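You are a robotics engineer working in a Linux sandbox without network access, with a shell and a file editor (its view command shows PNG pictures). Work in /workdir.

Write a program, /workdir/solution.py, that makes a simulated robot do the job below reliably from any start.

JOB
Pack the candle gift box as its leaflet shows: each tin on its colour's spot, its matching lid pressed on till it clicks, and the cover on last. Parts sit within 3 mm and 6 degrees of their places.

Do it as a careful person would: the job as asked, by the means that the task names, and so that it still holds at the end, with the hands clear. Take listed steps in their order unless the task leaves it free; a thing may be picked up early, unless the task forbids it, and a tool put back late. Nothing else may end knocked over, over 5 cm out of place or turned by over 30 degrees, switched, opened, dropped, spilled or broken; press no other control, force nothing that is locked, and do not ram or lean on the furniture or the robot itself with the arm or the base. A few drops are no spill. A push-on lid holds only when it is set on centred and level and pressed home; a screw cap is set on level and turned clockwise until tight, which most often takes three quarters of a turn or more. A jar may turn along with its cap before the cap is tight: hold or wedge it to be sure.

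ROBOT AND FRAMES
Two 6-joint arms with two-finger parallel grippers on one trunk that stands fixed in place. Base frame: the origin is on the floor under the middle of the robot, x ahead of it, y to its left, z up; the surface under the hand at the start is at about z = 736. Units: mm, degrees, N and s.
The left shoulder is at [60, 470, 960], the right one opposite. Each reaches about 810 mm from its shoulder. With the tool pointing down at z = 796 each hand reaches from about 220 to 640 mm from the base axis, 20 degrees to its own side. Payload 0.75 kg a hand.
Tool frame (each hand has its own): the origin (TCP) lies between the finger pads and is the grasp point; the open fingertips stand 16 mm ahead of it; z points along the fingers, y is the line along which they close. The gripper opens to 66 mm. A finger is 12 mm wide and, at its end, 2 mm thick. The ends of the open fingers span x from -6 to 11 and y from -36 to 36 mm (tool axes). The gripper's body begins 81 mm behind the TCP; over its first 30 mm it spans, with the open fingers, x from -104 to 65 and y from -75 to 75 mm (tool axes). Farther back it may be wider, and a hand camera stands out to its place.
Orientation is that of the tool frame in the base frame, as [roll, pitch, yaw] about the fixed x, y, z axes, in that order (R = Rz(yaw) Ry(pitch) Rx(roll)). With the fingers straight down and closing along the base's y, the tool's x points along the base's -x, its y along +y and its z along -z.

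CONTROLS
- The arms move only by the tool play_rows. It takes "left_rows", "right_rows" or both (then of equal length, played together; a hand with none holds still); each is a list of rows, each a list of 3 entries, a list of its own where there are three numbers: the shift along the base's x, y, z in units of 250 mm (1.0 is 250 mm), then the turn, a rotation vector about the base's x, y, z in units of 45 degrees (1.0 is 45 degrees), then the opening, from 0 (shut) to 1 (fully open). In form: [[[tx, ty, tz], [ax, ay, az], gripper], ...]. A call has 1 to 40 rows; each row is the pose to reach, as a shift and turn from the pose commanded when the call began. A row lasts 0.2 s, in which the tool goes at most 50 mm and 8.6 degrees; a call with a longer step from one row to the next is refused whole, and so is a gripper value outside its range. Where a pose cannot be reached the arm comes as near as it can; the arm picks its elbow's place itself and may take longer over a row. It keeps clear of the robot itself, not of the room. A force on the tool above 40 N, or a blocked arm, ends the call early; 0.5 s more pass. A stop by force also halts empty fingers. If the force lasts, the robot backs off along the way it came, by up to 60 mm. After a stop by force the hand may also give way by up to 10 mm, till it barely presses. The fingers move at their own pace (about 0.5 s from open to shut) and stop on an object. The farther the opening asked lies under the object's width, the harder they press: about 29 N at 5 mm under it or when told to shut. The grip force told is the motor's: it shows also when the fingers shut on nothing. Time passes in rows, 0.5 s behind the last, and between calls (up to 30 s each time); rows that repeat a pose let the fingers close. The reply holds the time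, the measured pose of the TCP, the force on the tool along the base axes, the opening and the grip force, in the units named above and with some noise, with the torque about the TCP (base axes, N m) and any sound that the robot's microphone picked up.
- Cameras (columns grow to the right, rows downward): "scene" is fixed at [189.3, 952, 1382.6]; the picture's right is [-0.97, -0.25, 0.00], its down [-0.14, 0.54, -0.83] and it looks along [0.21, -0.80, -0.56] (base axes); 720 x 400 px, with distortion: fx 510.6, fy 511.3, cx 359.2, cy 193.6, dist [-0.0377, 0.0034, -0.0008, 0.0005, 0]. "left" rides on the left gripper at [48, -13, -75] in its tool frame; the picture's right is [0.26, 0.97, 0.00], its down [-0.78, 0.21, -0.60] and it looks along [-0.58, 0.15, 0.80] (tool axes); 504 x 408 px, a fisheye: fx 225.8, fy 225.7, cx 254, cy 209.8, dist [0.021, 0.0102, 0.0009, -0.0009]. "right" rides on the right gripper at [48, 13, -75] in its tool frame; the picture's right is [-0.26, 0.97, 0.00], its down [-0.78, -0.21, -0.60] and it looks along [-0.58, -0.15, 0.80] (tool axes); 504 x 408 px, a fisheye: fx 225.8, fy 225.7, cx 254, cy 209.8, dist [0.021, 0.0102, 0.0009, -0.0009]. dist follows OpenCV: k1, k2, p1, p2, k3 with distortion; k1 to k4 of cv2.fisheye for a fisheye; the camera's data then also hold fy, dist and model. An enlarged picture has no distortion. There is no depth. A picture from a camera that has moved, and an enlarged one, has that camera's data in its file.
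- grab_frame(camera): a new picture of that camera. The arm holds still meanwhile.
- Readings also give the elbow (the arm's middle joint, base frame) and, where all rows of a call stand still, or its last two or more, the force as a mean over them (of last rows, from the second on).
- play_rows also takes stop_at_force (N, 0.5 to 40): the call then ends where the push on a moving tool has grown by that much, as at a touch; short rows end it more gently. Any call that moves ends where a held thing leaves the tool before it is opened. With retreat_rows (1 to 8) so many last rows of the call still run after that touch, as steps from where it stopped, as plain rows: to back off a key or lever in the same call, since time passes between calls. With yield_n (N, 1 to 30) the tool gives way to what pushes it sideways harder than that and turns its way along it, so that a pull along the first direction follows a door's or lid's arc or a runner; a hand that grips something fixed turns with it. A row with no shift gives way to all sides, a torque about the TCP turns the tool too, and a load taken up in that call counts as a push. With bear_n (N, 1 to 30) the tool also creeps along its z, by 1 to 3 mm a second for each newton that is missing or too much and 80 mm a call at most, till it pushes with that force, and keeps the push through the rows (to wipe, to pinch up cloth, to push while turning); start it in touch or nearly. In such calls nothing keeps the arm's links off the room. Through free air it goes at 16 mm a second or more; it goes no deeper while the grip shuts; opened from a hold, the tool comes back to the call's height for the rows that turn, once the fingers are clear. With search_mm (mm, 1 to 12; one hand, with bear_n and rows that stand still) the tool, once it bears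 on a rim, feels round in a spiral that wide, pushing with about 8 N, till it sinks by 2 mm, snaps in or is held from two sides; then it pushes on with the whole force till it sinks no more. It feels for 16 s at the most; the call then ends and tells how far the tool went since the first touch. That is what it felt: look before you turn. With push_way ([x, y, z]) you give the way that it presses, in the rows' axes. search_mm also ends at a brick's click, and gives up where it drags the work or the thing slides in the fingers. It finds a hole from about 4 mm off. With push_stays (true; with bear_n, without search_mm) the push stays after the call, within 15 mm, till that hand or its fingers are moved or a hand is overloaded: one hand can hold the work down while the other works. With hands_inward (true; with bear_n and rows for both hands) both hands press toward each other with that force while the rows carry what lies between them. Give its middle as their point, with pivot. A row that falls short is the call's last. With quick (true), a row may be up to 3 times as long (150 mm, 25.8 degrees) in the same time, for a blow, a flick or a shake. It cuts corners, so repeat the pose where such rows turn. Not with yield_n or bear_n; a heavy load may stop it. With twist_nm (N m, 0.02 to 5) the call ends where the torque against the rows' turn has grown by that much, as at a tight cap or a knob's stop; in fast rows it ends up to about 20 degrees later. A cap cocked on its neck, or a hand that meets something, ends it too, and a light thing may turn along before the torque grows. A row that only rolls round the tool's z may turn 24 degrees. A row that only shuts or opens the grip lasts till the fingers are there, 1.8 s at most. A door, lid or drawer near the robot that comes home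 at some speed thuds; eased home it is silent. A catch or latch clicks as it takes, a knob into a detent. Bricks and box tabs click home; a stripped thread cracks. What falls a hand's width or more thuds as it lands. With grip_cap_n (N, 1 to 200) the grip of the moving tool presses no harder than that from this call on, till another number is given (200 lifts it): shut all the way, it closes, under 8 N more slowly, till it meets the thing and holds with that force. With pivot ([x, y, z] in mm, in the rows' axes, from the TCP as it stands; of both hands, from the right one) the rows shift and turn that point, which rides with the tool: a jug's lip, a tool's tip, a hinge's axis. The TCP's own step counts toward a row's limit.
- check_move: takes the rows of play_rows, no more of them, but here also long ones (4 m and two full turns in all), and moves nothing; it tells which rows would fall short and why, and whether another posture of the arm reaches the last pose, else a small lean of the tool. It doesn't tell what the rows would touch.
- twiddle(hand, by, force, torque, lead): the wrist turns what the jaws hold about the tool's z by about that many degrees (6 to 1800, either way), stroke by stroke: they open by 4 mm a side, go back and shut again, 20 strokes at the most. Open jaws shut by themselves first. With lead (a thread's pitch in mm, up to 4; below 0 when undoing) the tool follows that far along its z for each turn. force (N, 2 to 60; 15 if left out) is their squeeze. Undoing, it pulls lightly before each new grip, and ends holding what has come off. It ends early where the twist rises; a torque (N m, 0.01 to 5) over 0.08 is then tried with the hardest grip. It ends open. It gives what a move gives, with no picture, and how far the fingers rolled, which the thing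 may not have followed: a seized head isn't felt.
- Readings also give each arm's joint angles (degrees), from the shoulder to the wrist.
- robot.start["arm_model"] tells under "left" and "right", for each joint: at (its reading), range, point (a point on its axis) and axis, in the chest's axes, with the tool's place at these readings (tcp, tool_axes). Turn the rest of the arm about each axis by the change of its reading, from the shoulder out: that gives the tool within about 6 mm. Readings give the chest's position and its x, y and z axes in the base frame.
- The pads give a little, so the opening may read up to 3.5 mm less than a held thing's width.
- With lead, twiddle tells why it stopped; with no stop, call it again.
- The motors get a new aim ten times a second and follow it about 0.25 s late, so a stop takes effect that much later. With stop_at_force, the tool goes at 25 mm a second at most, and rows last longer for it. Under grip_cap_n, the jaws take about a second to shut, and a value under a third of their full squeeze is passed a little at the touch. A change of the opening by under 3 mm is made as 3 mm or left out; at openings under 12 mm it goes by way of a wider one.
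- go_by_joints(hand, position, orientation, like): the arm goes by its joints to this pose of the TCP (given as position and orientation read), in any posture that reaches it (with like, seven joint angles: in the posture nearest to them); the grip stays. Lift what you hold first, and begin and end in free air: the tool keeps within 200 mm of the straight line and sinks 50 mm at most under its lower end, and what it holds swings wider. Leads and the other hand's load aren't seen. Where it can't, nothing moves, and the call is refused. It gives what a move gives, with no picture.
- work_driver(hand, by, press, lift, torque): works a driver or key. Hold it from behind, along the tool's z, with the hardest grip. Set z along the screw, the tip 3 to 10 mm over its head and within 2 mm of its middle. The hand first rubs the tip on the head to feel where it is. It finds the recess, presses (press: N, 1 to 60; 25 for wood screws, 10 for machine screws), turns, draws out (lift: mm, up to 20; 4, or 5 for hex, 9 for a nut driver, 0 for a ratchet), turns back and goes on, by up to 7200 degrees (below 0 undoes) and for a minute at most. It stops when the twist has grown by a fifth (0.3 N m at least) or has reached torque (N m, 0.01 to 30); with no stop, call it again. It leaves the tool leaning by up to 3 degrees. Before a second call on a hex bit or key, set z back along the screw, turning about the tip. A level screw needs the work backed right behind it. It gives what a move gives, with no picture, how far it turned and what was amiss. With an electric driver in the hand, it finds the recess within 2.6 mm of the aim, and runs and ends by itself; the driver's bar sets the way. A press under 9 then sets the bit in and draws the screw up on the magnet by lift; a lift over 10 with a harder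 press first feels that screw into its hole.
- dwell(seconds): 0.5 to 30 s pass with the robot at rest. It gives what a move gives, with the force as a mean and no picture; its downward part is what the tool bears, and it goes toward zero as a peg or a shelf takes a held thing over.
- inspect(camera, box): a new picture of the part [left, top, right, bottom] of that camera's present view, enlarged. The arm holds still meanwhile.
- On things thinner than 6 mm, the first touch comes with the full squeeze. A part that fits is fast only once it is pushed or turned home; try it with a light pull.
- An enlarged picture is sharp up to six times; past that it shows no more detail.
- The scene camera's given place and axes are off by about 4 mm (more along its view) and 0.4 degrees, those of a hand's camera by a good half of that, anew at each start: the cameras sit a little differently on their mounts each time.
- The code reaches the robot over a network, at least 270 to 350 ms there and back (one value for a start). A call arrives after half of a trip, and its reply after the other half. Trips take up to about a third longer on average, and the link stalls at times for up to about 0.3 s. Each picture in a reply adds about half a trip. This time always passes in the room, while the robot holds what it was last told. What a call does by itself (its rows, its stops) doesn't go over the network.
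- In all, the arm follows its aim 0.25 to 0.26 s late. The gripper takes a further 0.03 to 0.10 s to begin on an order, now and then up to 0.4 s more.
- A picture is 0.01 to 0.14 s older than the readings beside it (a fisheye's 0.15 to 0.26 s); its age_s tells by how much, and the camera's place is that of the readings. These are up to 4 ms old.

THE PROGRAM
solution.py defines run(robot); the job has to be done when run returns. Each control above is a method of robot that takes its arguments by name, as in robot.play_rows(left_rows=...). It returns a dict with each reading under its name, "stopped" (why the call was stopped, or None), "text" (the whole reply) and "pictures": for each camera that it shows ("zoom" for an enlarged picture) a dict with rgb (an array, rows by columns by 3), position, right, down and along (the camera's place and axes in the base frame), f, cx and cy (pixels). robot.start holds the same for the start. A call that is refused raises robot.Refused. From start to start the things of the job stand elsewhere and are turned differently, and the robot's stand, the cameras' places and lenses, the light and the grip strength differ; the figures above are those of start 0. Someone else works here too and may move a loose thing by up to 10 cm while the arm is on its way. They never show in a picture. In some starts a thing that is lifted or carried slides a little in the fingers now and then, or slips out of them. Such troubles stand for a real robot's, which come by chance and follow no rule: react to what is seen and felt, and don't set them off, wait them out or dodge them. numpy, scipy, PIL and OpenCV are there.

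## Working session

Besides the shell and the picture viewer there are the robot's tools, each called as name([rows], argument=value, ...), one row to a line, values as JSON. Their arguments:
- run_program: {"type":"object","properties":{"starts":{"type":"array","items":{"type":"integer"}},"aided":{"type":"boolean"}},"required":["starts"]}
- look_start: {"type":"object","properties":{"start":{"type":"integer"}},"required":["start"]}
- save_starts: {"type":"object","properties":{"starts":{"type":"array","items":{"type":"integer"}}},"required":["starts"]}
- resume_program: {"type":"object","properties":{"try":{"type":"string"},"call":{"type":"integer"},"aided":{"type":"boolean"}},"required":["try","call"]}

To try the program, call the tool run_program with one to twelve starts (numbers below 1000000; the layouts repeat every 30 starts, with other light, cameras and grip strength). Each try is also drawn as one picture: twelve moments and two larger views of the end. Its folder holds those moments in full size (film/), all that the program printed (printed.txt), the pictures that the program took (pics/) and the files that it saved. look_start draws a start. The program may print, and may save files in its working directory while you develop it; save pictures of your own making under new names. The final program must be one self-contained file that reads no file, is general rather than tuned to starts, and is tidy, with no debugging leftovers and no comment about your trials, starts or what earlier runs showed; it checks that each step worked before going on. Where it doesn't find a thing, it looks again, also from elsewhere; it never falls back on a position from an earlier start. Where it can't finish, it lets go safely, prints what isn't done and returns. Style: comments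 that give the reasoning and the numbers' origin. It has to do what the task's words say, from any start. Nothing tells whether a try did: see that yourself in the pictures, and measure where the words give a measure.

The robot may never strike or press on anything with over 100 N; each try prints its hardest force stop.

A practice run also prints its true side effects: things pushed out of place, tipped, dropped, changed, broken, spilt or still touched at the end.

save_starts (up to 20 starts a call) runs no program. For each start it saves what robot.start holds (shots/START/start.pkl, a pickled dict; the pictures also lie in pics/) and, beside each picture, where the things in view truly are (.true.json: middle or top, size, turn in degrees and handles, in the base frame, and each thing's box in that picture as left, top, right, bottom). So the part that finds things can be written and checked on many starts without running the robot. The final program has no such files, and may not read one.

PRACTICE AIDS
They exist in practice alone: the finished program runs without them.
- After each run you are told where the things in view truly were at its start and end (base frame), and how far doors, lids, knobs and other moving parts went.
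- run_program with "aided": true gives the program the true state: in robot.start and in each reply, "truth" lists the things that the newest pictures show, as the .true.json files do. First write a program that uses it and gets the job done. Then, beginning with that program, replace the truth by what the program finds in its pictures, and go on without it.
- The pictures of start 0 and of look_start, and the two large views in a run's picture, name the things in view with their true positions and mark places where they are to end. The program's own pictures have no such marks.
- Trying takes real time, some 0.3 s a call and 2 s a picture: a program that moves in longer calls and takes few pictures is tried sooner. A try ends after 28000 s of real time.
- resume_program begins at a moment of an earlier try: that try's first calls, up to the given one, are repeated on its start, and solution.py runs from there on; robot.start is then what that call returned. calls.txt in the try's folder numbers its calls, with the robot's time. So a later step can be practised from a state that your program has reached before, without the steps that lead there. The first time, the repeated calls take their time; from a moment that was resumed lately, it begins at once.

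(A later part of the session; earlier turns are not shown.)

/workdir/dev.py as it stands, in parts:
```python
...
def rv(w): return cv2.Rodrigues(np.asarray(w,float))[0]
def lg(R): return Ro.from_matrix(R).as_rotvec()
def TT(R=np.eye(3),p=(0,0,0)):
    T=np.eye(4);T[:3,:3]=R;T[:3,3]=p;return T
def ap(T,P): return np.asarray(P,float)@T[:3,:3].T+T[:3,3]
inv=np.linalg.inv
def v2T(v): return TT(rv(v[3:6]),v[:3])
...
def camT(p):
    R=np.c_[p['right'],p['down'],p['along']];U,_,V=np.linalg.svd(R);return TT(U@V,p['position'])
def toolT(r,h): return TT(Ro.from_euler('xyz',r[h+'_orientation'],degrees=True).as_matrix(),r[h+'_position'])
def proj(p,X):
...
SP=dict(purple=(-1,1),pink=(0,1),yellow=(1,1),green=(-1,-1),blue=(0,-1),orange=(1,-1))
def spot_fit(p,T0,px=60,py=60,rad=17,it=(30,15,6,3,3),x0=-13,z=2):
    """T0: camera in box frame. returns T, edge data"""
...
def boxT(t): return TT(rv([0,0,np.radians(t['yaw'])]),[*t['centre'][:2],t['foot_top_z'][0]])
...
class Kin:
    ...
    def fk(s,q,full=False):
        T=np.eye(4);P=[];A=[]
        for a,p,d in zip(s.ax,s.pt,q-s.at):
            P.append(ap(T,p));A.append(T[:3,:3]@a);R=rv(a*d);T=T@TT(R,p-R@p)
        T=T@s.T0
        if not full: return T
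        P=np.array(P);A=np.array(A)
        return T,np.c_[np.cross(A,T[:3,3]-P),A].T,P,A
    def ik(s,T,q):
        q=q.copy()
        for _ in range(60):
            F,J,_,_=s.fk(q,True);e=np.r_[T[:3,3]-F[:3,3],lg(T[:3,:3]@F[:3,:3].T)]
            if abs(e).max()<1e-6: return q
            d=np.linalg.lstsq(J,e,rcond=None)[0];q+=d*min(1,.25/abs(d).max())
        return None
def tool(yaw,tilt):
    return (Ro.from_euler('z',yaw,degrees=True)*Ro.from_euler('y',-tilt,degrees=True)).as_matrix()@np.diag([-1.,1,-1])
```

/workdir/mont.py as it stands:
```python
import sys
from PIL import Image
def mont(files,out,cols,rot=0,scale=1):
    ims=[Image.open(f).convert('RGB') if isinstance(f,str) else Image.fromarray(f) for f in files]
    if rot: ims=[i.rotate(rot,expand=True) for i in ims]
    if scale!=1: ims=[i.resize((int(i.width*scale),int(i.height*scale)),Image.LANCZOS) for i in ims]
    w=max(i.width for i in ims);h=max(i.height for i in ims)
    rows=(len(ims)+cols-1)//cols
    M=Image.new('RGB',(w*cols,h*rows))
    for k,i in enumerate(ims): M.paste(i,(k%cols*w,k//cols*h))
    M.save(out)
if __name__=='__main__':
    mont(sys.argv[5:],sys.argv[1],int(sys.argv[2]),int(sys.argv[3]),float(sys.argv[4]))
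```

```bash
cd /workdir; cat > a3.py <<'E'
from dev import *
import sys
M={'left':v2T(np.r_[48.94,-13.03,-76.2,np.radians([-31.16,-24.,72.47])]),'right':v2T(np.r_[46.88,11.58,-74.51,np.radians([-25.68,-33.39,100.83])])}
OUT={}
for s in (1,3,5):
  L=pickle.load(open(f'runs/004_start{s}/log.pkl','rb'))
  B=boxT(L[0][1]['truth'][0]);K={h:Kin(L[0][1],h) for h in M}
  fr=[]
  for k,r in L[1:]:
    if k!='pic': last=r;lk=k;continue
    h=last['h'];p=r['pictures'][h];W=camT(p)@inv(M[h]);q=K[h].ik(W,last['qc'])
    T,E,e=spot_fit(p,inv(B)@camT(p))
    if lk=='fric':
        fr.append(np.degrees(q-last['qc']))
        if len(fr)==4: print(s,h,'half',(fr[1]+fr[2]-fr[0]-fr[3])/4,'mid',np.mean(fr,0),'var',fr[1]-fr[2],np.degrees(q).round());fr=[]
    if T is None or e[0]>.25 or len(E)<5 or abs(e[1]-16.7)>.4: continue
    OUT.setdefault((s,h),[]).append((q,last['qc'],B@T@inv(M[h]),W,lk,E,{k:v for k,v in p.items() if k!='rgb'}))
  for h in M: OUT[s,h]=(K[h],B,OUT.get((s,h),[]));print(s,h,len(OUT[s,h][2]))
pickle.dump(OUT,open('tmp/cal.pkl','wb'))
E
python3 a3.py
```

```text
1 left half [ 0.22  0.7   0.4   1.17  0.   -1.29] mid [-0.38  0.31  0.46  4.08  0.88 -4.14] var [-0.4   0.12 -0.07 -0.28  0.61  0.34] [ 33.  17. 120.  47.  14. -60.]
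1 left half [ 0.21  0.63  0.42  0.09 -0.04  0.04] mid [-0.03 -0.43  0.43  0.06 -0.03 -0.4 ] var [ 0.24  0.   -0.23 -0.23  0.22  0.29] [ 59.   6. 119. -22.  41.  60.]
1 left half [ 0.13  0.72  0.23  0.13 -0.03 -0.02] mid [-0.28 -0.12  0.49  0.03 -0.05 -0.52] var [-0.09 -0.09  0.17 -0.38 -0.22 -0.01] [ 53.  20. 101. -32.  45.  72.]
1 right half [0.26 0.7  0.22 0.1  0.11 0.31] mid [-0.21  0.84 -0.88  1.03  2.43 -0.46] var [ 0.01  0.36 -0.17 -0.17 -0.17  0.17] [ 32.  30.  89.  15.  57. -67.]
1 right half [ 0.19  0.73  0.26  0.15 -0.01  0.14] mid [-0.41 -0.02  1.1   1.04 -0.57 -1.19] var [ 0.11 -0.46 -0.   -0.29 -0.23 -0.07] [ 65.  34.  81. -12.  46.  31.]
1 right half [0.14 0.71 0.18 0.1  0.2  0.16] mid [-0.4   0.83 -0.68  1.34  1.46 -0.99] var [-0.11 -0.56  0.29 -0.22  0.02  0.01] [ 48.  43.  68.   4.  66. -33.]
1 left 13
1 right 0
3 left half [ 0.16  0.54  0.59  0.9   0.02 -0.91] mid [-0.78 -0.09  0.97  3.6   1.47 -4.09] var [-0.09  0.16 -0.02 -0.87 -0.26  0.54] [ 28.  17. 121.  51.  16. -67.]
3 left half [ 0.17  0.42  0.5   0.15 -0.02  0.01] mid [-0.03 -1.05  1.29  0.14 -0.35 -0.44] var [ 0.19 -0.13  0.42 -0.31 -0.33  0.69] [ 56.   3. 124. -22.  39.  59.]
3 left half [0.33 0.67 0.46 0.03 0.08 0.39] mid [ 0.06 -0.39  1.03 -0.02 -0.44 -0.2 ] var [-0.08  0.2  -0.32  0.25 -0.05 -0.56] [ 49.  19. 104. -32.  42.  70.]
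3 right half [0.13 0.73 0.23 0.09 0.18 0.02] mid [-0.6   0.63 -0.61  1.05  2.49 -0.8 ] var [-0.12 -0.27  0.04 -0.23  0.06 -0.07] [ 37.  21.  99.  23.  48. -62.]
3 right half [0.16 0.74 0.13 0.08 0.27 0.31] mid [-0.27 -0.11  1.59  0.88 -0.9  -0.86] var [ 0.38 -0.21 -0.6  -0.19  0.37  0.53] [ 59.  43.  66. -16.  48.  36.]
3 right half [0.   0.72 0.27 0.16 0.14 0.16] mid [-0.38  1.21 -1.15  1.12  2.3  -0.58] var [ 0.02 -0.33 -0.24 -0.01 -0.26  0.29] [ 31.  42.  66.  10.  69. -64.]
3 left 3
3 right 0
5 left half [ 0.16  0.65  0.29  0.51  0.12 -0.37] mid [-0.49 -0.15  0.48  1.74  1.35 -1.82] var [ 0.03 -0.16  0.46 -0.81 -0.04  0.75] [ 25.  17. 120.  51.  17. -68.]
5 left half [0.16 0.69 0.22 0.06 0.03 0.32] mid [ 0.32  0.16  0.78 -0.82  0.36  0.23] var [ 0.07 -0.03 -0.37  0.07  0.74 -0.37] [ 68.  37.  78. -34.  77. 116.]
5 left half [0.13 0.67 0.31 0.09 0.14 0.37] mid [ 0.42  0.42  1.1  -0.83 -0.08  0.5 ] var [-0.04  0.06 -0.35  0.1   0.24 -0.09] [ 64.  47.  58. -27.  79. 101.]
5 right half [0.26 0.75 0.27 0.04 0.13 0.39] mid [-0.48  1.   -0.51  1.2   1.84 -1.07] var [-0.17 -0.31  0.22  0.08 -0.14 -0.29] [ 39.  24.  93.  22.  49. -58.]
5 right half [0.18 0.68 0.32 0.17 0.22 0.13] mid [-0.38 -0.17  1.29  0.84 -0.42 -0.92] var [-0.02 -0.26  0.55 -0.09 -0.64  0.03] [63. 28. 91. -2. 56. 29.]
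5 right half [ 0.25  0.66  0.31  0.18  0.12 -0.01] mid [-0.64 -0.29  0.59  2.62  0.72 -2.75] var [ 0.07 -0.1   0.06 -0.13 -0.27  0.2 ] [ 47.  13. 121.   7.  30. -15.]
5 left 8
5 right 1
```

```bash
cd /workdir; cat > a4.py <<'E'
from dev import *
from mont import mont
ims=[]
for s in (3,5):
  L=pickle.load(open(f'runs/004_start{s}/log.pkl','rb'));B=boxT(L[0][1]['truth'][0])
  ps=[list(r['pictures'].values())[0] for k,r in L if k=='pic']
  for i in (1,12,22,36,46,57):
    p=ps[i];im=p['rgb'].copy()
    for c,(a,b) in SP.items(): cv2.circle(im,tuple(proj(p,ap(inv(camT(p))@B,[-13+60*a,30*b,2])).round().astype(int)),2,(255,0,0),-1)
    ims.append(im)
mont(ims,'tmp/a.png',4,180,.85)
E
python3 a4.py
```

```text
(no output)
```

View /workdir/tmp/a.png

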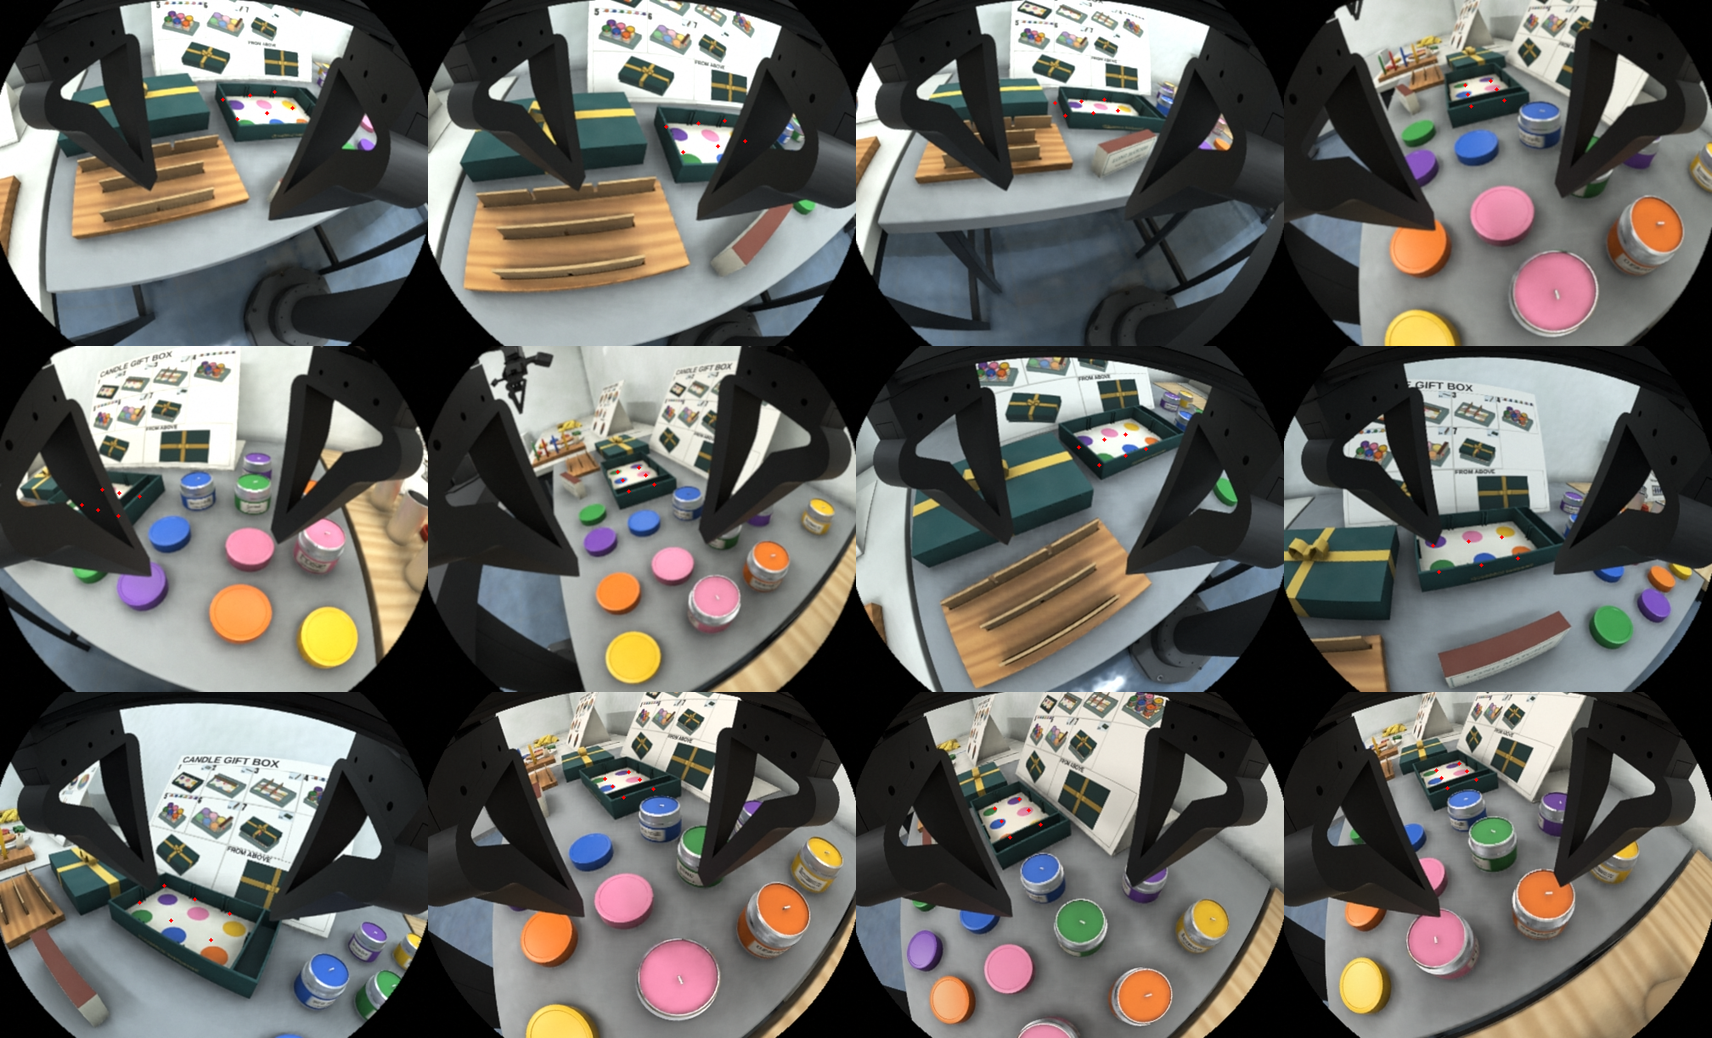

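```bash
cd /workdir; cat > exp0.py <<'E'
LOG=[]
class Rig:
    def __init__(s,robot):
        s.robot=robot;LOG.append(('start',robot.start))
        s.T={t['name']:t for t in robot.start['truth']}
        s.K={h:Kin(robot.start,h) for h in('left','right')};s.qc={h:s.K[h].at.copy() for h in s.K}
    def play(s,h,qs,tag='move',g=1,**k):
        K=s.K[h];T0=K.fk(s.qc[h]);rows=[]
        for q in qs:
            F=K.fk(q);rows.append([list((F[:3,3]-T0[:3,3])/250),list(np.degrees(lg(F[:3,:3]@T0[:3,:3].T))/45),g])
        r=s.robot.play_rows(**{h+'_rows':rows},**k);s.qc[h]=qs[-1].copy();r['qc']=s.qc[h];r['h']=h;r['q']=K.ik(toolT(r,h),s.qc[h]);LOG.append((tag,r))
        if r['stopped']: print(r['stopped'])
        return r
    def go(s,h,p,R,g=1):
        K=s.K[h];T0=K.fk(s.qc[h]);w=lg(R@T0[:3,:3].T);d=p-T0[:3,3];n=int(max(np.linalg.norm(d)/35,np.degrees(np.linalg.norm(w))/8))+1
        qs=[];q=s.qc[h]
        for i in range(1,n+1):
            q=K.ik(TT(rv(w*i/n)@T0[:3,:3],T0[:3,3]+d*i/n),q)
            if q is None or q[2]>np.radians(155): print('no ik');return None
            qs.append(q)
        return s.play(h,qs+qs[-1:]*3,g=g)
    def pic(s,h): LOG.append(('pic',s.robot.grab_frame(camera=h)));return LOG[-1][1]['pictures'][h]
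    def zoom(s,h,b): LOG.append(('zoom',s.robot.inspect(camera=h,box=[int(v) for v in b])))
    def szoom(s,P,w=60):
        p=s.robot.start['pictures']['scene'];u,v=proj(p,ap(inv(camT(p)),P));s.zoom('scene',[max(0,u-w),max(0,v-w*.55),min(720,u+w),min(400,v+w*.55)])
E
cat > exp.py <<'E'
def run(robot):
    R=Rig(robot);T=R.T;C=lambda n:np.array(T[n]['centre'])
    for n in('yellow candle tin','pink candle tin','yellow tin lid'): R.szoom(C(n))
    h='right'
    for n,d,y,t in[('pink candle tin',[-5,-10,55],60,0),('pink candle tin',[-20,-35,40],60,30),('pink candle tin',[-30,0,45],0,15),('yellow tin lid',[-5,-10,45],60,0),('yellow tin lid',[-10,-25,40],70,30)]:
        R.go(h,C(n)+d,tool(y,t));R.pic(h);R.zoom(h,[150,60,360,270])
    P=C('pink candle tin')+[0,-40,90]
    for y,g in((-10,1),(80,1),(80,0)):
        R.go(h,P,tool(y,0),g);R.szoom(P+[0,0,35]);R.szoom(P+[0,0,110],140);R.pic(h)
    # friction identification
    for h,P,y,t in(('right',P+[0,130,0],50,15),('left',C('teal gift box')+[-100,100,100],-45,20)):
        R.go(h,P,tool(y,t));q0=R.qc[h].copy();f=np.radians([.3,.8,.5,.3,.3,.4]);rng=np.random.default_rng(0)
        for a in list(np.arange(0,2.1,.25))+list(np.arange(2,-2.1,-.25))+list(np.arange(-2,.1,.25)): R.play(h,[q0+np.radians(a)]*3,'sweep')
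        for mode in range(3):
          for i in range(6):
            R.play(h,[q0+np.radians(rng.uniform(-1.5,1.5,6))]*3)
            am=np.linspace(1.4,.4,(10,10,20)[mode])
            R.play(h,[q0+f*a*(-1)**k for k,a in enumerate(am) for _ in range((1,2,1)[mode])]+[q0]*2,'dith%d'%mode)
    pickle.dump(LOG,open('log.pkl','wb'))
E
cat dev.py exp0.py exp.py > solution.py
```

```text
(no output)
```

run_program(starts=[17], aided=true)

```text
start 17: the program ran to its end; ended at 372 s after 174 calls; force stops 0; side effects: none; picture: runs/005_start17/film.png
truly, at the start (base frame, mm): teal gift box middle [564.0, -6.0, 757.0], turned -80.0 degrees; long divider middle [493.0, 239.0, 759.0], turned -85.0 degrees; short divider middle [457.0, 236.0, 759.0], turned -85.0 degrees; short divider middle [421.0, 233.0, 759.0], turned -85.0 degrees; purple candle tin middle [709.0, -243.0, 761.0], turned -125.0 degrees; pink candle tin middle [549.0, -341.0, 761.0], turned -108.0 degrees; yellow candle tin middle [770.0, -322.0, 761.0], turned -80.0 degrees; green candle tin middle [626.0, -250.0, 761.0], turned -74.0 degrees; blue candle tin middle [618.0, -166.0, 761.0], turned -57.0 degrees; orange candle tin middle [643.0, -334.0, 761.0], turned -36.0 degrees; long matchbox middle [433.0, 58.0, 761.0], turned -87.0 degrees; teal box cover middle [597.0, 263.0, 769.0], turned -85.0 degrees; purple tin lid middle [456.0, -184.0, 747.0], turned -90.0 degrees; pink tin lid middle [533.0, -261.0, 747.0], turned -84.0 degrees; yellow tin lid middle [474.0, -361.0, 747.0], turned -85.0 degrees; green tin lid middle [430.0, -52.0, 747.0], turned -77.0 degrees
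truly, at the end (base frame, mm): teal gift box middle [564.0, -6.0, 757.0], turned -80.0 degrees; long divider middle [493.0, 239.0, 759.0], turned -85.0 degrees; short divider middle [457.0, 236.0, 759.0], turned -85.0 degrees; short divider middle [421.0, 233.0, 759.0], turned -85.0 degrees; purple candle tin middle [709.0, -243.0, 761.0], turned -125.0 degrees; pink candle tin middle [549.0, -341.0, 761.0], turned -108.0 degrees; yellow candle tin middle [770.0, -322.0, 761.0], turned -80.0 degrees; green candle tin middle [626.0, -250.0, 761.0], turned -74.0 degrees; blue candle tin middle [618.0, -166.0, 761.0], turned -57.0 degrees; orange candle tin middle [643.0, -334.0, 761.0], turned -36.0 degrees; long matchbox middle [433.0, 58.0, 761.0], turned -87.0 degrees; teal box cover middle [597.0, 263.0, 769.0], turned -85.0 degrees; purple tin lid middle [456.0, -184.0, 747.0], turned -90.0 degrees; pink tin lid middle [533.0, -261.0, 747.0], turned -84.0 degrees; yellow tin lid middle [474.0, -361.0, 747.0], turned -85.0 degrees; green tin lid middle [430.0, -52.0, 747.0], turned -77.0 degrees
```

```bash
cd /workdir; cat > a5.py <<'E'
from dev import *
from mont import mont
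L=pickle.load(open('runs/005_start17/log.pkl','rb'))
Z=[r['pictures']['zoom'] for k,r in L if k=='zoom']
mont([z['rgb'] for z in Z[:3]+Z[8:13]],'tmp/a.png',2)
mont([z['rgb'] for z in Z[3:8]],'tmp/b.png',3,180)
for h in('right','left'):
    S=[r for k,r in L if k=='sweep' and r['h']==h];q0=S[0]['qc']
    if h=='left':
      for r in S: print(np.degrees(r['qc']-q0)[0].round(2),np.degrees(r['q']-r['qc']),r[h+'_ft_force'])
    for m in range(3):
        S=[r for k,r in L if k=='dith%d'%m and r['h']==h]
        print(h,m,np.degrees(np.std([r['q'] for r in S],0)),np.std([r[h+'_position'] for r in S],0),np.degrees(np.mean([r['q']-r['qc'] for r in S],0)),np.mean([r[h+'_ft_force'] for r in S],0))
E
python3 a5.py
```

```text
right 0 [0.03 0.2  0.21 0.09 0.19 0.2 ] [0.9  0.48 2.29] [-0.31  0.07  0.59  1.11  0.13 -1.03] [-0.05 -0.13  0.08]
right 1 [0.11 0.21 0.22 0.12 0.13 0.13] [0.85 1.15 1.41] [-0.39  0.53  0.59  1.17 -0.02 -0.93] [ 0.52 -0.   -0.35]
right 2 [0.09 0.14 0.18 0.13 0.17 0.13] [0.76 0.85 0.98] [-0.41  0.67  0.75  1.1  -0.01 -0.96] [ 1.1  0.7 -1. ]
0.0 [-0.16 -0.89  0.1   1.94  0.98 -1.33] [0.2, -1.2, 1.4]
0.25 [-0.41 -0.93  0.36  2.15  0.52 -1.74] [-0.3, -1.1, 0.7]
0.5 [-0.7  -0.91  0.41  1.92  0.42 -2.14] [0.9, -0.3, 1.2]
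0.75 [-0.83 -0.89  0.63  1.91  0.23 -2.26] [-1.4, 0.8, 0.9]
1.0 [-0.83 -1.07  0.74  1.76  0.14 -2.25] [0.6, -0.1, 1.7]
1.25 [-0.86 -0.76  0.49  1.95  0.52 -1.99] [-0.7, 1.5, 1.1]
1.5 [-0.81 -0.95  0.6   1.96  0.35 -2.03] [-0.1, 0.7, 1.1]
1.75 [-1.02 -1.07  0.96  2.06 -0.15 -2.32] [0.8, -0.7, 0.9]
2.0 [-0.59 -0.78  0.87  1.84  0.34 -1.59] [-1.7, 2.8, 0.2]
2.0 [-0.58 -0.79  0.89  1.84  0.33 -1.58] [-1.8, 2.1, 0.2]
1.75 [-0.34 -0.52  1.16  1.82  0.37 -1.56] [-1.2, 0.7, -0.2]
1.5 [-0.14 -0.26  1.36  2.02  0.06 -1.45] [-0.3, 0.4, -1.0]
1.25 [-0.29  0.01  1.39  2.13  0.23 -1.5 ] [-1.8, 1.3, -1.8]
1.0 [-0.22  0.25  1.46  2.17  0.2  -1.96] [0.5, -0.8, -2.0]
0.75 [-0.24  0.52  0.85  2.03  0.28 -1.79] [1.6, -2.6, -0.4]
0.5 [-0.14  0.72  1.04  1.85  0.54 -1.58] [0.5, -0.3, -2.1]
0.25 [-0.15  0.82  0.99  2.02  0.44 -1.61] [0.7, -0.2, -2.7]
0.0 [-0.22  0.73  1.    2.23  0.38 -1.74] [0.4, -1.2, -1.7]
-0.25 [-0.04  0.74  1.16  1.93  0.33 -1.64] [-1.5, -0.7, -1.6]
-0.5 [-0.22  0.9   0.85  2.21  0.45 -1.9 ] [-0.6, -1.0, -2.1]
-0.75 [-0.3   0.84  0.96  2.49  0.56 -2.17] [0.4, -0.8, -2.5]
-1.0 [-0.11  0.88  0.76  2.11  0.51 -1.96] [2.2, -2.2, -1.6]
-1.25 [-0.33  0.82  0.82  2.34  0.56 -1.75] [0.2, -0.5, -1.8]
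-1.5 [-0.18  0.91  0.64  2.17  0.76 -1.82] [1.3, -0.8, -1.9]
-1.75 [-0.35  0.76  0.72  2.5   0.77 -2.26] [1.7, -1.8, -1.2]
-2.0 [-0.13  0.93  0.76  2.34  0.87 -2.09] [-0.3, -1.1, -2.6]
-2.0 [-0.13  0.93  0.76  2.34  0.87 -2.09] [-0.3, -0.5, -2.9]
-1.75 [-0.36  0.65  0.51  2.04  0.14 -2.09] [3.1, -3.3, -1.5]
-1.5 [-0.64  0.38  0.38  2.02  0.33 -2.09] [2.9, -1.9, -0.2]
-1.25 [-0.76  0.13  0.57  1.97  0.36 -2.31] [2.4, -1.3, -0.5]
-1.0 [-0.72 -0.15  0.43  2.1   0.77 -2.21] [1.0, 0.9, -0.4]
-0.75 [-0.72 -0.43  0.79  2.01  0.35 -2.17] [-1.1, 1.1, -0.4]
-0.5 [-0.69 -0.63  0.53  2.06  0.49 -2.  ] [0.6, -0.1, 0.5]
-0.25 [-0.79 -0.91  0.54  1.82  0.2  -2.03] [1.3, 0.1, 1.3]
0.0 [-0.79 -0.89  0.35  1.92  0.44 -2.02] [1.4, -0.1, 1.8]
left 0 [0.11 0.27 0.23 0.12 0.17 0.13] [1.03 1.33 1.71] [-0.48 -0.12  0.61  2.14  0.46 -1.97] [-0.1  -0.43 -0.15]
left 1 [0.13 0.27 0.08 0.18 0.23 0.23] [0.81 1.1  2.56] [-0.55  0.02  0.78  2.06  0.19 -1.94] [ 1.17 -1.07 -0.28]
left 2 [0.1  0.15 0.26 0.1  0.17 0.09] [1.45 0.93 2.05] [-0.51  0.11  0.62  2.03  0.47 -1.86] [-0.37 -0.22 -0.38]
```

View /workdir/tmp/a.png

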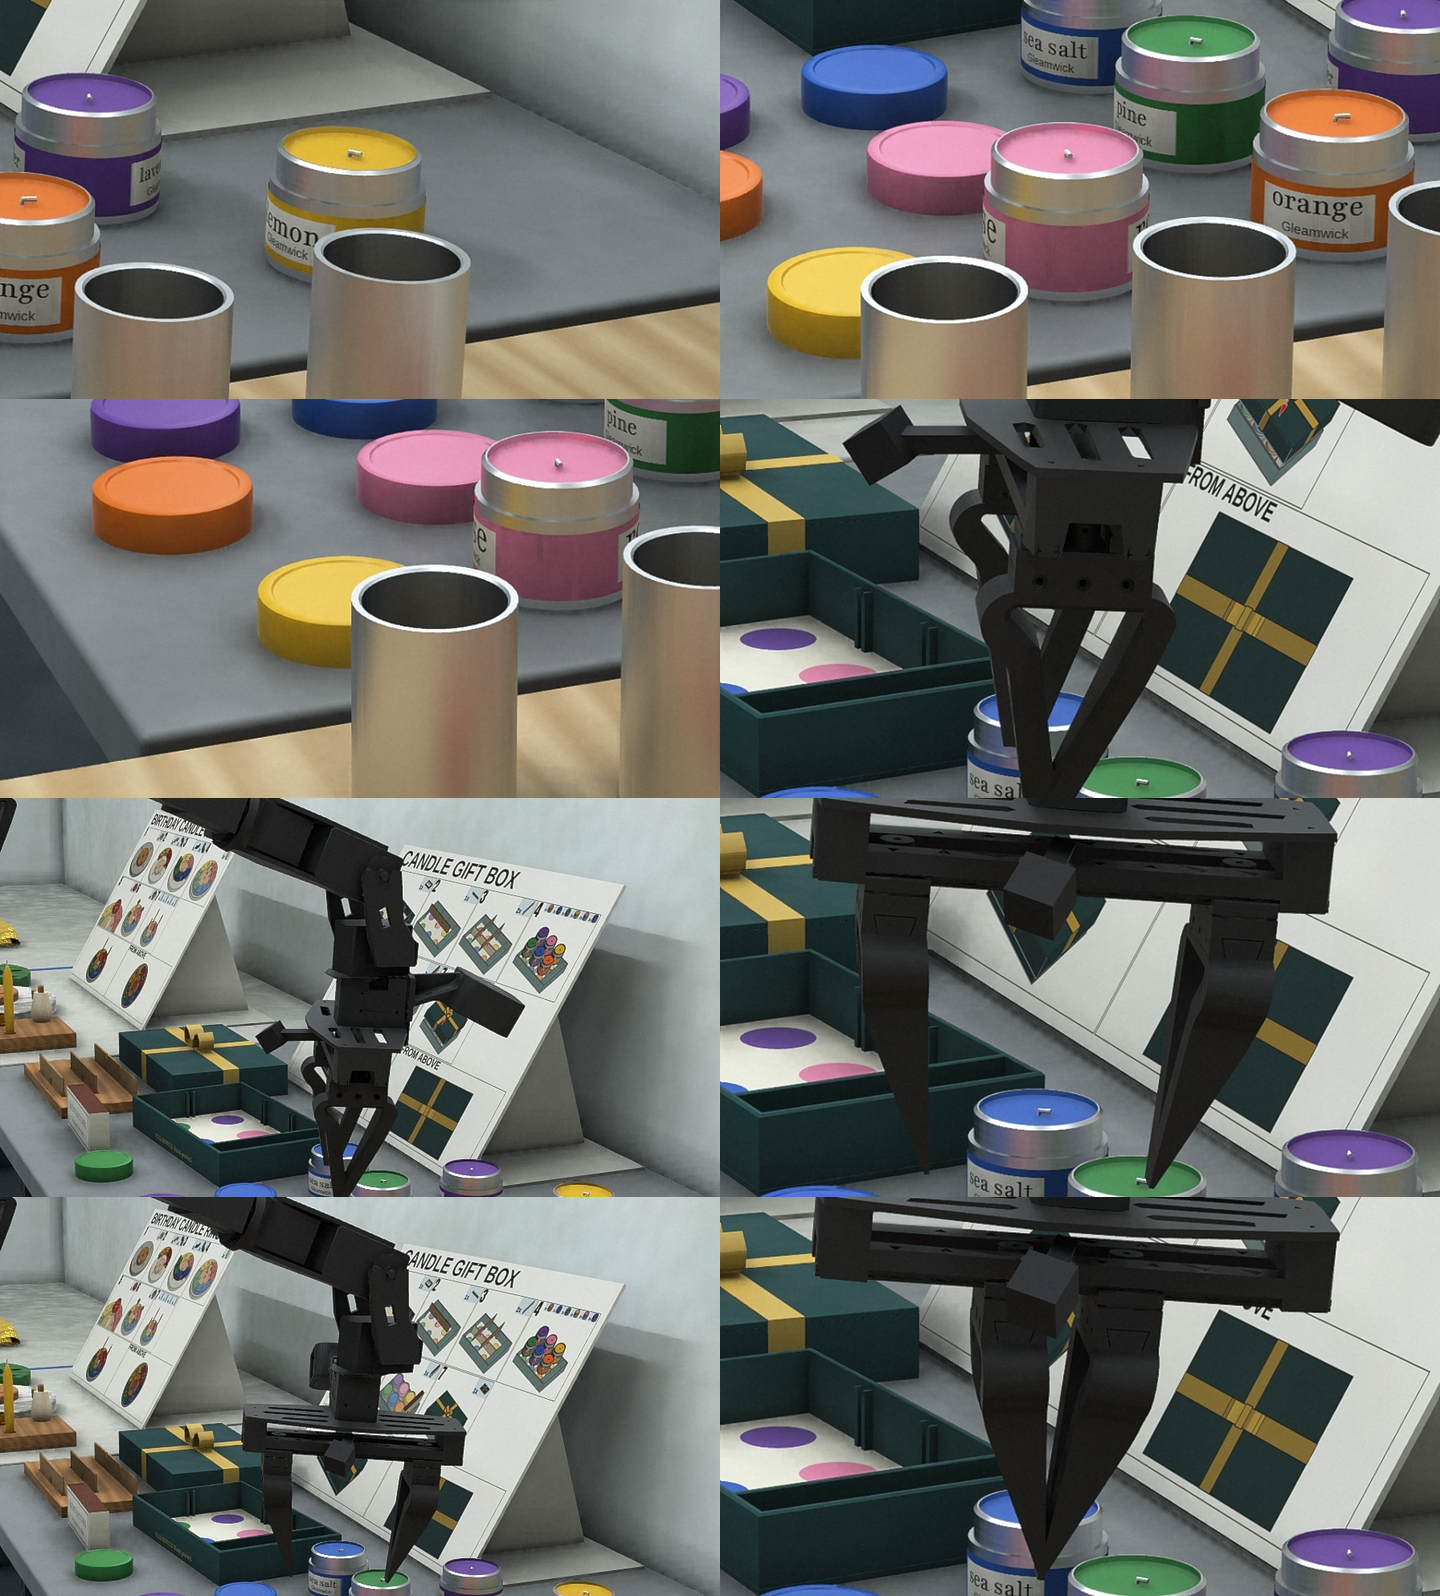

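View /workdir/tmp/b.png

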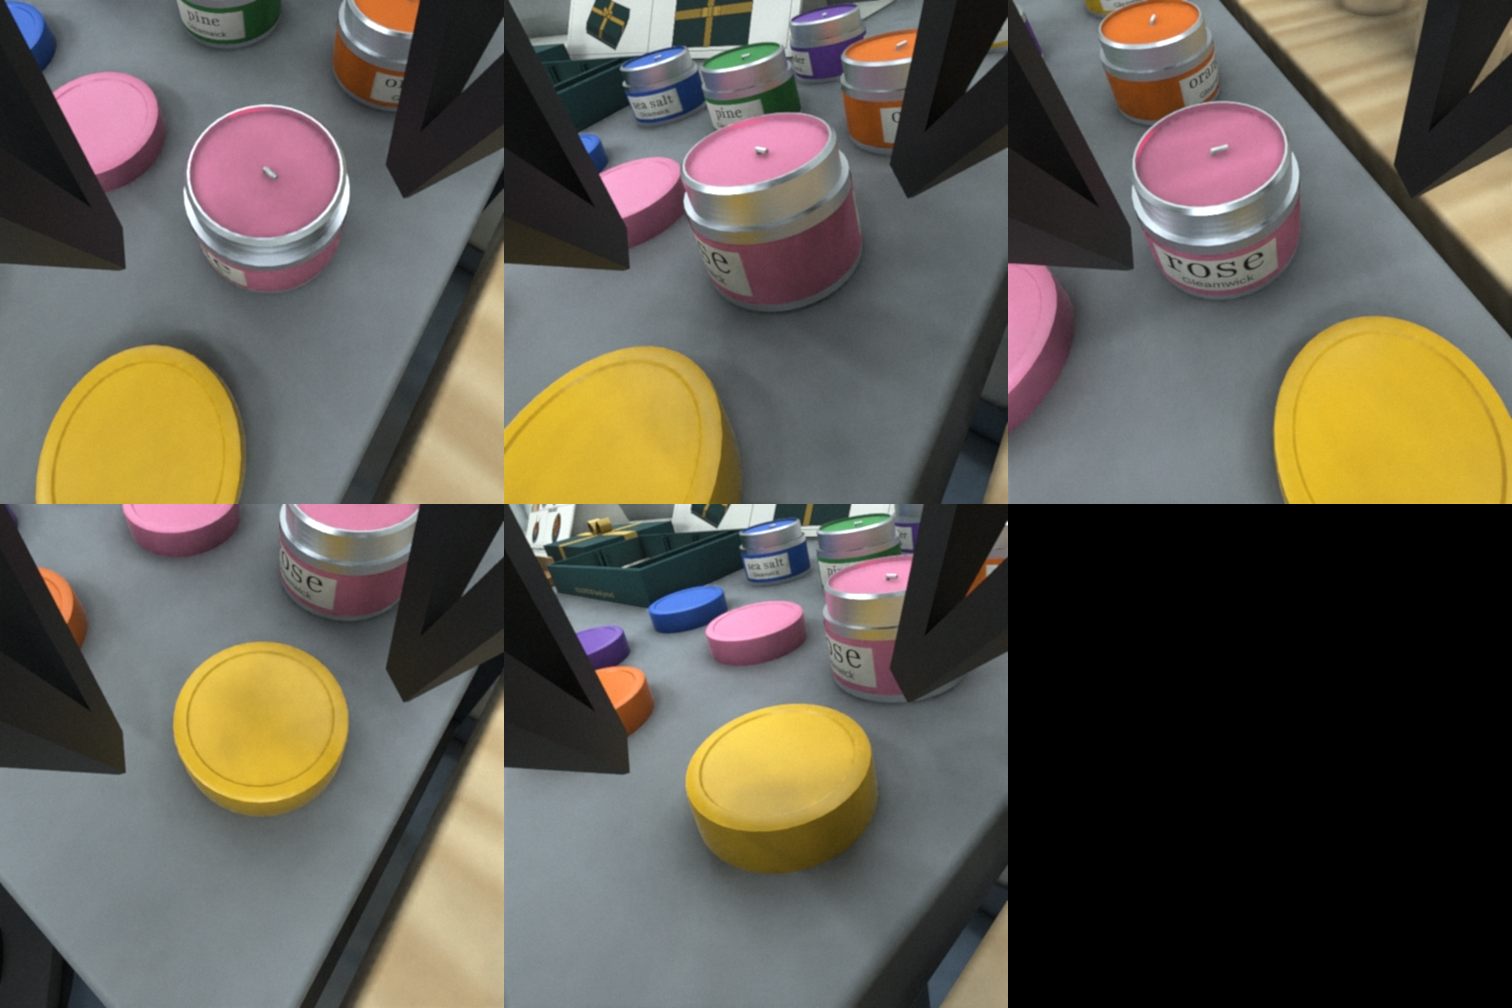

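```bash
cd /workdir; cat > exp.py <<'E'
def run(robot):
    R=Rig(robot);T=R.T;C=lambda n:np.array(T[n]['centre'])
    h='left';R.go(h,C('teal gift box')+[-30,30,80],tool(-45,15))
    def rel(d,n,hold=0,w=(0,0,0),tag='x',**k):
        rows=[[list(np.array(d)/250*(i+1)/n),list(np.array(w)/45*(i+1)/n),1] for i in range(n)]
        r=robot.play_rows(left_rows=rows+rows[-1:]*hold,**k);r['q']=R.K[h].ik(toolT(r,h),R.qc[h]);LOG.append((tag,r));return r
    for n in(2,8):
        for i in range(7): rel([0,0,15],3,1,tag='up');rel([0,0,-15],n,2,tag='same%d'%n)
    for i in range(10): rel([.5,0,15],3,1);rel([0,0,-15],8,2,tag='shift')
    rel([0,0,15],3,1)
    for i in range(14): rel([0,0,-2],2,2,tag='stepz')
    for i in range(14): rel([0,0,0],1,2,w=(0,0,.2),tag='yaw')
    for i in range(8): rel([0,0,.01],3,2,tag='tiny')
    for i in range(14): rel([0,-1,0],2,2,tag='stepy')
    pickle.dump(LOG,open('log.pkl','wb'))
E
cat dev.py exp0.py exp.py > solution.py
```

```text
(no output)
```

run_program(starts=[4], aided=true)

```text
start 4: the program ran to its end; ended at 187 s after 100 calls; force stops 0; side effects: none; picture: runs/006_start4/film.png
truly, at the start (base frame, mm): teal gift box middle [442.0, 198.0, 757.0], turned -102.0 degrees; long divider middle [331.0, 451.0, 759.0], turned -87.0 degrees; short divider middle [295.0, 449.0, 759.0], turned -87.0 degrees; short divider middle [259.0, 447.0, 759.0], turned -87.0 degrees; purple candle tin middle [567.0, -62.0, 761.0], turned -128.0 degrees; pink candle tin middle [402.0, -152.0, 761.0], turned -111.0 degrees; yellow candle tin middle [596.0, -144.0, 761.0], turned -88.0 degrees; green candle tin middle [483.0, -65.0, 761.0], turned -77.0 degrees; blue candle tin middle [504.0, 24.0, 761.0],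 turned -57.0 degrees; orange candle tin middle [517.0, -153.0, 761.0], turned -39.0 degrees; long matchbox middle [310.0, 264.0, 761.0], turned -100.0 degrees; teal box cover middle [478.0, 448.0, 769.0], turned -90.0 degrees; purple tin lid middle [301.0, 19.0, 747.0], turned -106.0 degrees; pink tin lid middle [396.0, -64.0, 747.0], turned -93.0 degrees; yellow tin lid middle [303.0, -145.0, 747.0], turned -81.0 degrees; green tin lid middle [291.0, 109.0, 747.0], turned -100.0 degrees
truly, at the end (base frame, mm): teal gift box middle [442.0, 198.0, 757.0], turned -102.0 degrees; long divider middle [331.0, 451.0, 759.0], turned -87.0 degrees; short divider middle [295.0, 449.0, 759.0], turned -87.0 degrees; short divider middle [259.0, 447.0, 759.0], turned -87.0 degrees; purple candle tin middle [567.0, -62.0, 761.0], turned -128.0 degrees; pink candle tin middle [402.0, -152.0, 761.0], turned -111.0 degrees; yellow candle tin middle [596.0, -144.0, 761.0], turned -88.0 degrees; green candle tin middle [483.0, -65.0, 761.0], turned -77.0 degrees; blue candle tin middle [504.0, 24.0, 761.0], turned -57.0 degrees; orange candle tin middle [517.0, -153.0, 761.0], turned -39.0 degrees; long matchbox middle [310.0, 264.0, 761.0], turned -100.0 degrees; teal box cover middle [478.0, 448.0, 769.0], turned -90.0 degrees; purple tin lid middle [301.0, 19.0, 747.0], turned -106.0 degrees; pink tin lid middle [396.0, -64.0, 747.0], turned -93.0 degrees; yellow tin lid middle [303.0, -145.0, 747.0], turned -81.0 degrees; green tin lid middle [291.0, 109.0, 747.0], turned -100.0 degrees
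```

```bash
cd /workdir; cat > a6.py <<'E'
from dev import *
L=pickle.load(open('runs/006_start4/log.pkl','rb'))
r0=L[3][1];lk=0
f=lambda a,n=1:' '.join(f'{v:.{n}f}' for v in a)
for k,r in L[2:]:
    if k in('x','up'): continue
    if k!=lk: print(k);lk=k
    print(f(np.array(r['left_position'])-r0['left_position']),'|',f(np.degrees(r['q']-r0['q'])*100,0),'|',f(r['left_ft_force']))
E
python3 a6.py
```

```text
same2
0.0 0.0 0.0 | 0 0 0 0 0 0 | 0.5 -0.4 1.6
0.6 -0.3 0.1 | -2 5 -8 6 -6 -7 | -0.1 0.0 1.6
-0.2 0.0 0.6 | 3 -6 -7 -9 23 11 | 0.2 -0.1 1.7
0.5 -0.4 0.5 | 1 -1 -9 -1 -1 13 | 1.0 -0.2 1.8
0.7 -0.3 -0.5 | -3 14 -7 8 -15 -10 | 0.0 -1.0 1.5
0.3 -0.2 0.9 | -1 -10 -5 3 5 -3 | 1.2 -0.8 2.3
0.3 -0.2 0.0 | 0 1 0 1 -12 9 | -0.1 -0.7 1.4
same8
-0.3 0.1 0.4 | 0 -13 14 5 -10 -4 | 0.9 -0.1 0.3
-0.4 0.2 -0.8 | 1 3 14 3 -18 -3 | -0.2 0.3 0.7
0.2 -0.1 0.3 | -0 -0 -7 -1 7 1 | 0.2 -1.0 1.5
0.5 0.0 -0.5 | -3 12 -7 -2 -5 9 | -1.2 0.2 1.1
0.1 0.0 0.7 | -1 -7 -5 -2 13 2 | 0.6 -0.2 1.8
0.5 -0.1 -0.5 | -1 13 -8 -3 -5 10 | -0.8 0.4 1.1
0.3 -0.2 0.3 | -1 -2 -2 5 -6 -5 | 1.2 -0.4 1.5
shift
0.5 -0.1 0.1 | -3 6 -12 0 6 -3 | 0.1 -0.2 1.1
0.2 -0.1 -0.2 | -4 11 -14 13 17 -14 | -0.3 -0.3 1.2
0.6 -0.2 -0.7 | -1 21 -20 -4 8 2 | 0.2 -0.9 0.0
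1.1 0.0 -0.2 | -13 21 -31 15 24 -24 | 0.0 -0.4 0.9
2.4 0.0 0.8 | -21 16 -44 10 20 -26 | -0.2 -0.5 0.4
2.0 0.3 -1.2 | -23 45 -49 16 28 -35 | -1.2 0.1 1.6
2.2 0.1 -0.5 | -22 41 -59 13 42 -31 | -0.5 0.1 1.6
2.8 0.2 -0.9 | -29 52 -68 16 40 -39 | -0.8 -0.3 1.5
4.0 0.1 -0.7 | -38 62 -86 24 40 -54 | -0.8 -1.2 1.4
4.4 0.2 0.2 | -38 54 -96 4 55 -36 | 1.0 -0.3 2.3
stepz
-1.0 3.3 2.1 | -38 1 -88 -11 256 -29 | -0.6 0.4 -1.4
-0.1 2.6 2.4 | -35 1 -90 -13 225 -25 | -0.7 0.2 -1.0
1.1 2.2 2.8 | -38 2 -95 -14 198 -27 | -0.1 0.9 -0.5
2.0 1.6 3.0 | -36 3 -95 -15 165 -25 | -0.8 1.0 0.8
3.1 0.8 3.1 | -39 6 -95 7 124 -46 | -0.7 -0.1 2.3
3.9 0.7 1.5 | -45 29 -87 21 74 -56 | -0.3 0.0 0.8
4.2 0.3 0.8 | -37 43 -93 2 63 -34 | 0.3 0.3 1.1
4.8 0.1 -1.4 | -38 79 -97 4 30 -29 | 0.9 -0.5 1.1
5.0 -0.2 -2.4 | -37 92 -92 12 2 -36 | 0.3 -0.1 1.3
5.4 -0.6 -4.2 | -36 119 -89 22 -37 -46 | 0.1 -1.0 1.3
6.0 -0.7 -6.6 | -40 157 -92 30 -71 -58 | 0.7 0.2 1.3
5.4 -0.5 -8.6 | -39 174 -69 41 -110 -79 | 0.7 -1.3 2.1
5.0 -0.2 -10.7 | -40 193 -49 49 -149 -89 | 0.7 -1.8 1.8
4.8 0.1 -12.7 | -41 218 -41 50 -171 -93 | 0.3 -1.2 1.1
yaw
4.8 0.1 -12.7 | -41 218 -41 50 -171 -93 | 0.6 -0.3 1.7
4.8 0.1 -12.7 | -41 218 -41 50 -171 -93 | -0.6 -1.0 0.3
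5.0 0.3 -14.0 | -35 240 -51 12 -170 -37 | -0.5 0.9 2.0
5.0 0.3 -14.0 | -35 240 -51 12 -170 -37 | 0.0 0.5 1.9
6.2 -0.5 -13.7 | -37 242 -53 30 -210 -6 | 1.9 -0.9 1.1
6.3 -0.5 -13.8 | -34 240 -45 17 -229 7 | 1.1 -0.4 1.5
5.8 -0.6 -13.9 | -35 241 -46 38 -215 8 | 0.0 -0.5 0.1
5.8 -0.6 -13.9 | -35 241 -46 38 -215 8 | -0.3 0.0 0.9
6.4 0.2 -14.0 | -34 240 -41 -17 -229 132 | 1.3 -0.7 1.5
6.4 0.2 -14.0 | -34 240 -41 -17 -229 132 | 1.5 -0.6 2.0
5.9 0.1 -14.1 | -35 241 -42 5 -215 132 | -0.1 0.0 0.0
5.8 1.2 -14.6 | -37 239 -29 -34 -223 201 | 1.1 -0.5 1.2
6.1 1.9 -14.7 | -37 240 -30 -75 -218 275 | 1.3 -0.3 0.3
6.1 1.9 -14.7 | -35 240 -30 -80 -219 290 | 1.2 0.3 0.8
tiny
6.1 1.9 -14.7 | -35 240 -30 -80 -219 290 | 0.1 -0.4 0.5
6.1 1.9 -14.7 | -35 240 -30 -80 -219 290 | 1.0 0.4 0.3
6.1 1.9 -14.7 | -35 240 -30 -80 -219 290 | 1.4 -1.2 0.7
6.1 1.9 -14.7 | -35 240 -30 -80 -219 290 | 1.1 -0.1 0.8
6.1 1.9 -14.7 | -35 240 -30 -80 -219 290 | 1.3 0.2 0.3
6.1 1.9 -14.7 | -35 240 -30 -80 -219 290 | 0.2 -0.5 0.5
6.1 1.9 -14.7 | -35 240 -30 -80 -219 290 | 1.5 -0.7 0.6
6.1 1.9 -14.7 | -35 240 -30 -80 -219 290 | 0.8 -0.2 1.1
stepy
5.9 1.6 -14.8 | -30 241 -29 -83 -222 297 | 1.0 0.4 1.5
5.4 0.9 -14.9 | -16 245 -36 -94 -210 320 | -0.9 1.2 0.9
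5.3 0.9 -15.3 | -15 249 -33 -93 -218 320 | -1.3 1.6 1.3
4.2 0.6 -15.6 | -1 249 -30 -108 -202 347 | -2.2 1.2 0.6
4.2 0.6 -15.6 | -1 249 -30 -108 -202 347 | -1.7 1.1 1.0
3.1 -0.5 -16.8 | 24 267 -34 -126 -198 385 | -2.7 2.3 0.9
2.3 -1.0 -16.7 | 38 264 -34 -137 -187 407 | -3.5 2.8 0.3
2.9 -2.6 -16.3 | 53 278 -68 -147 -167 431 | -2.3 1.0 0.6
2.5 -3.1 -17.0 | 57 287 -66 -129 -177 420 | -2.7 2.1 1.0
2.5 -3.1 -17.0 | 57 287 -66 -129 -177 420 | -2.4 2.2 0.8
2.6 -4.8 -17.2 | 78 304 -90 -139 -171 449 | -3.2 3.2 0.7
2.5 -6.5 -16.7 | 101 310 -112 -156 -157 496 | -2.9 2.3 0.0
1.9 -6.9 -17.1 | 111 311 -104 -160 -167 508 | -3.1 2.7 1.3
2.3 -7.9 -17.9 | 120 334 -123 -163 -172 520 | -2.9 1.9 0.5
```

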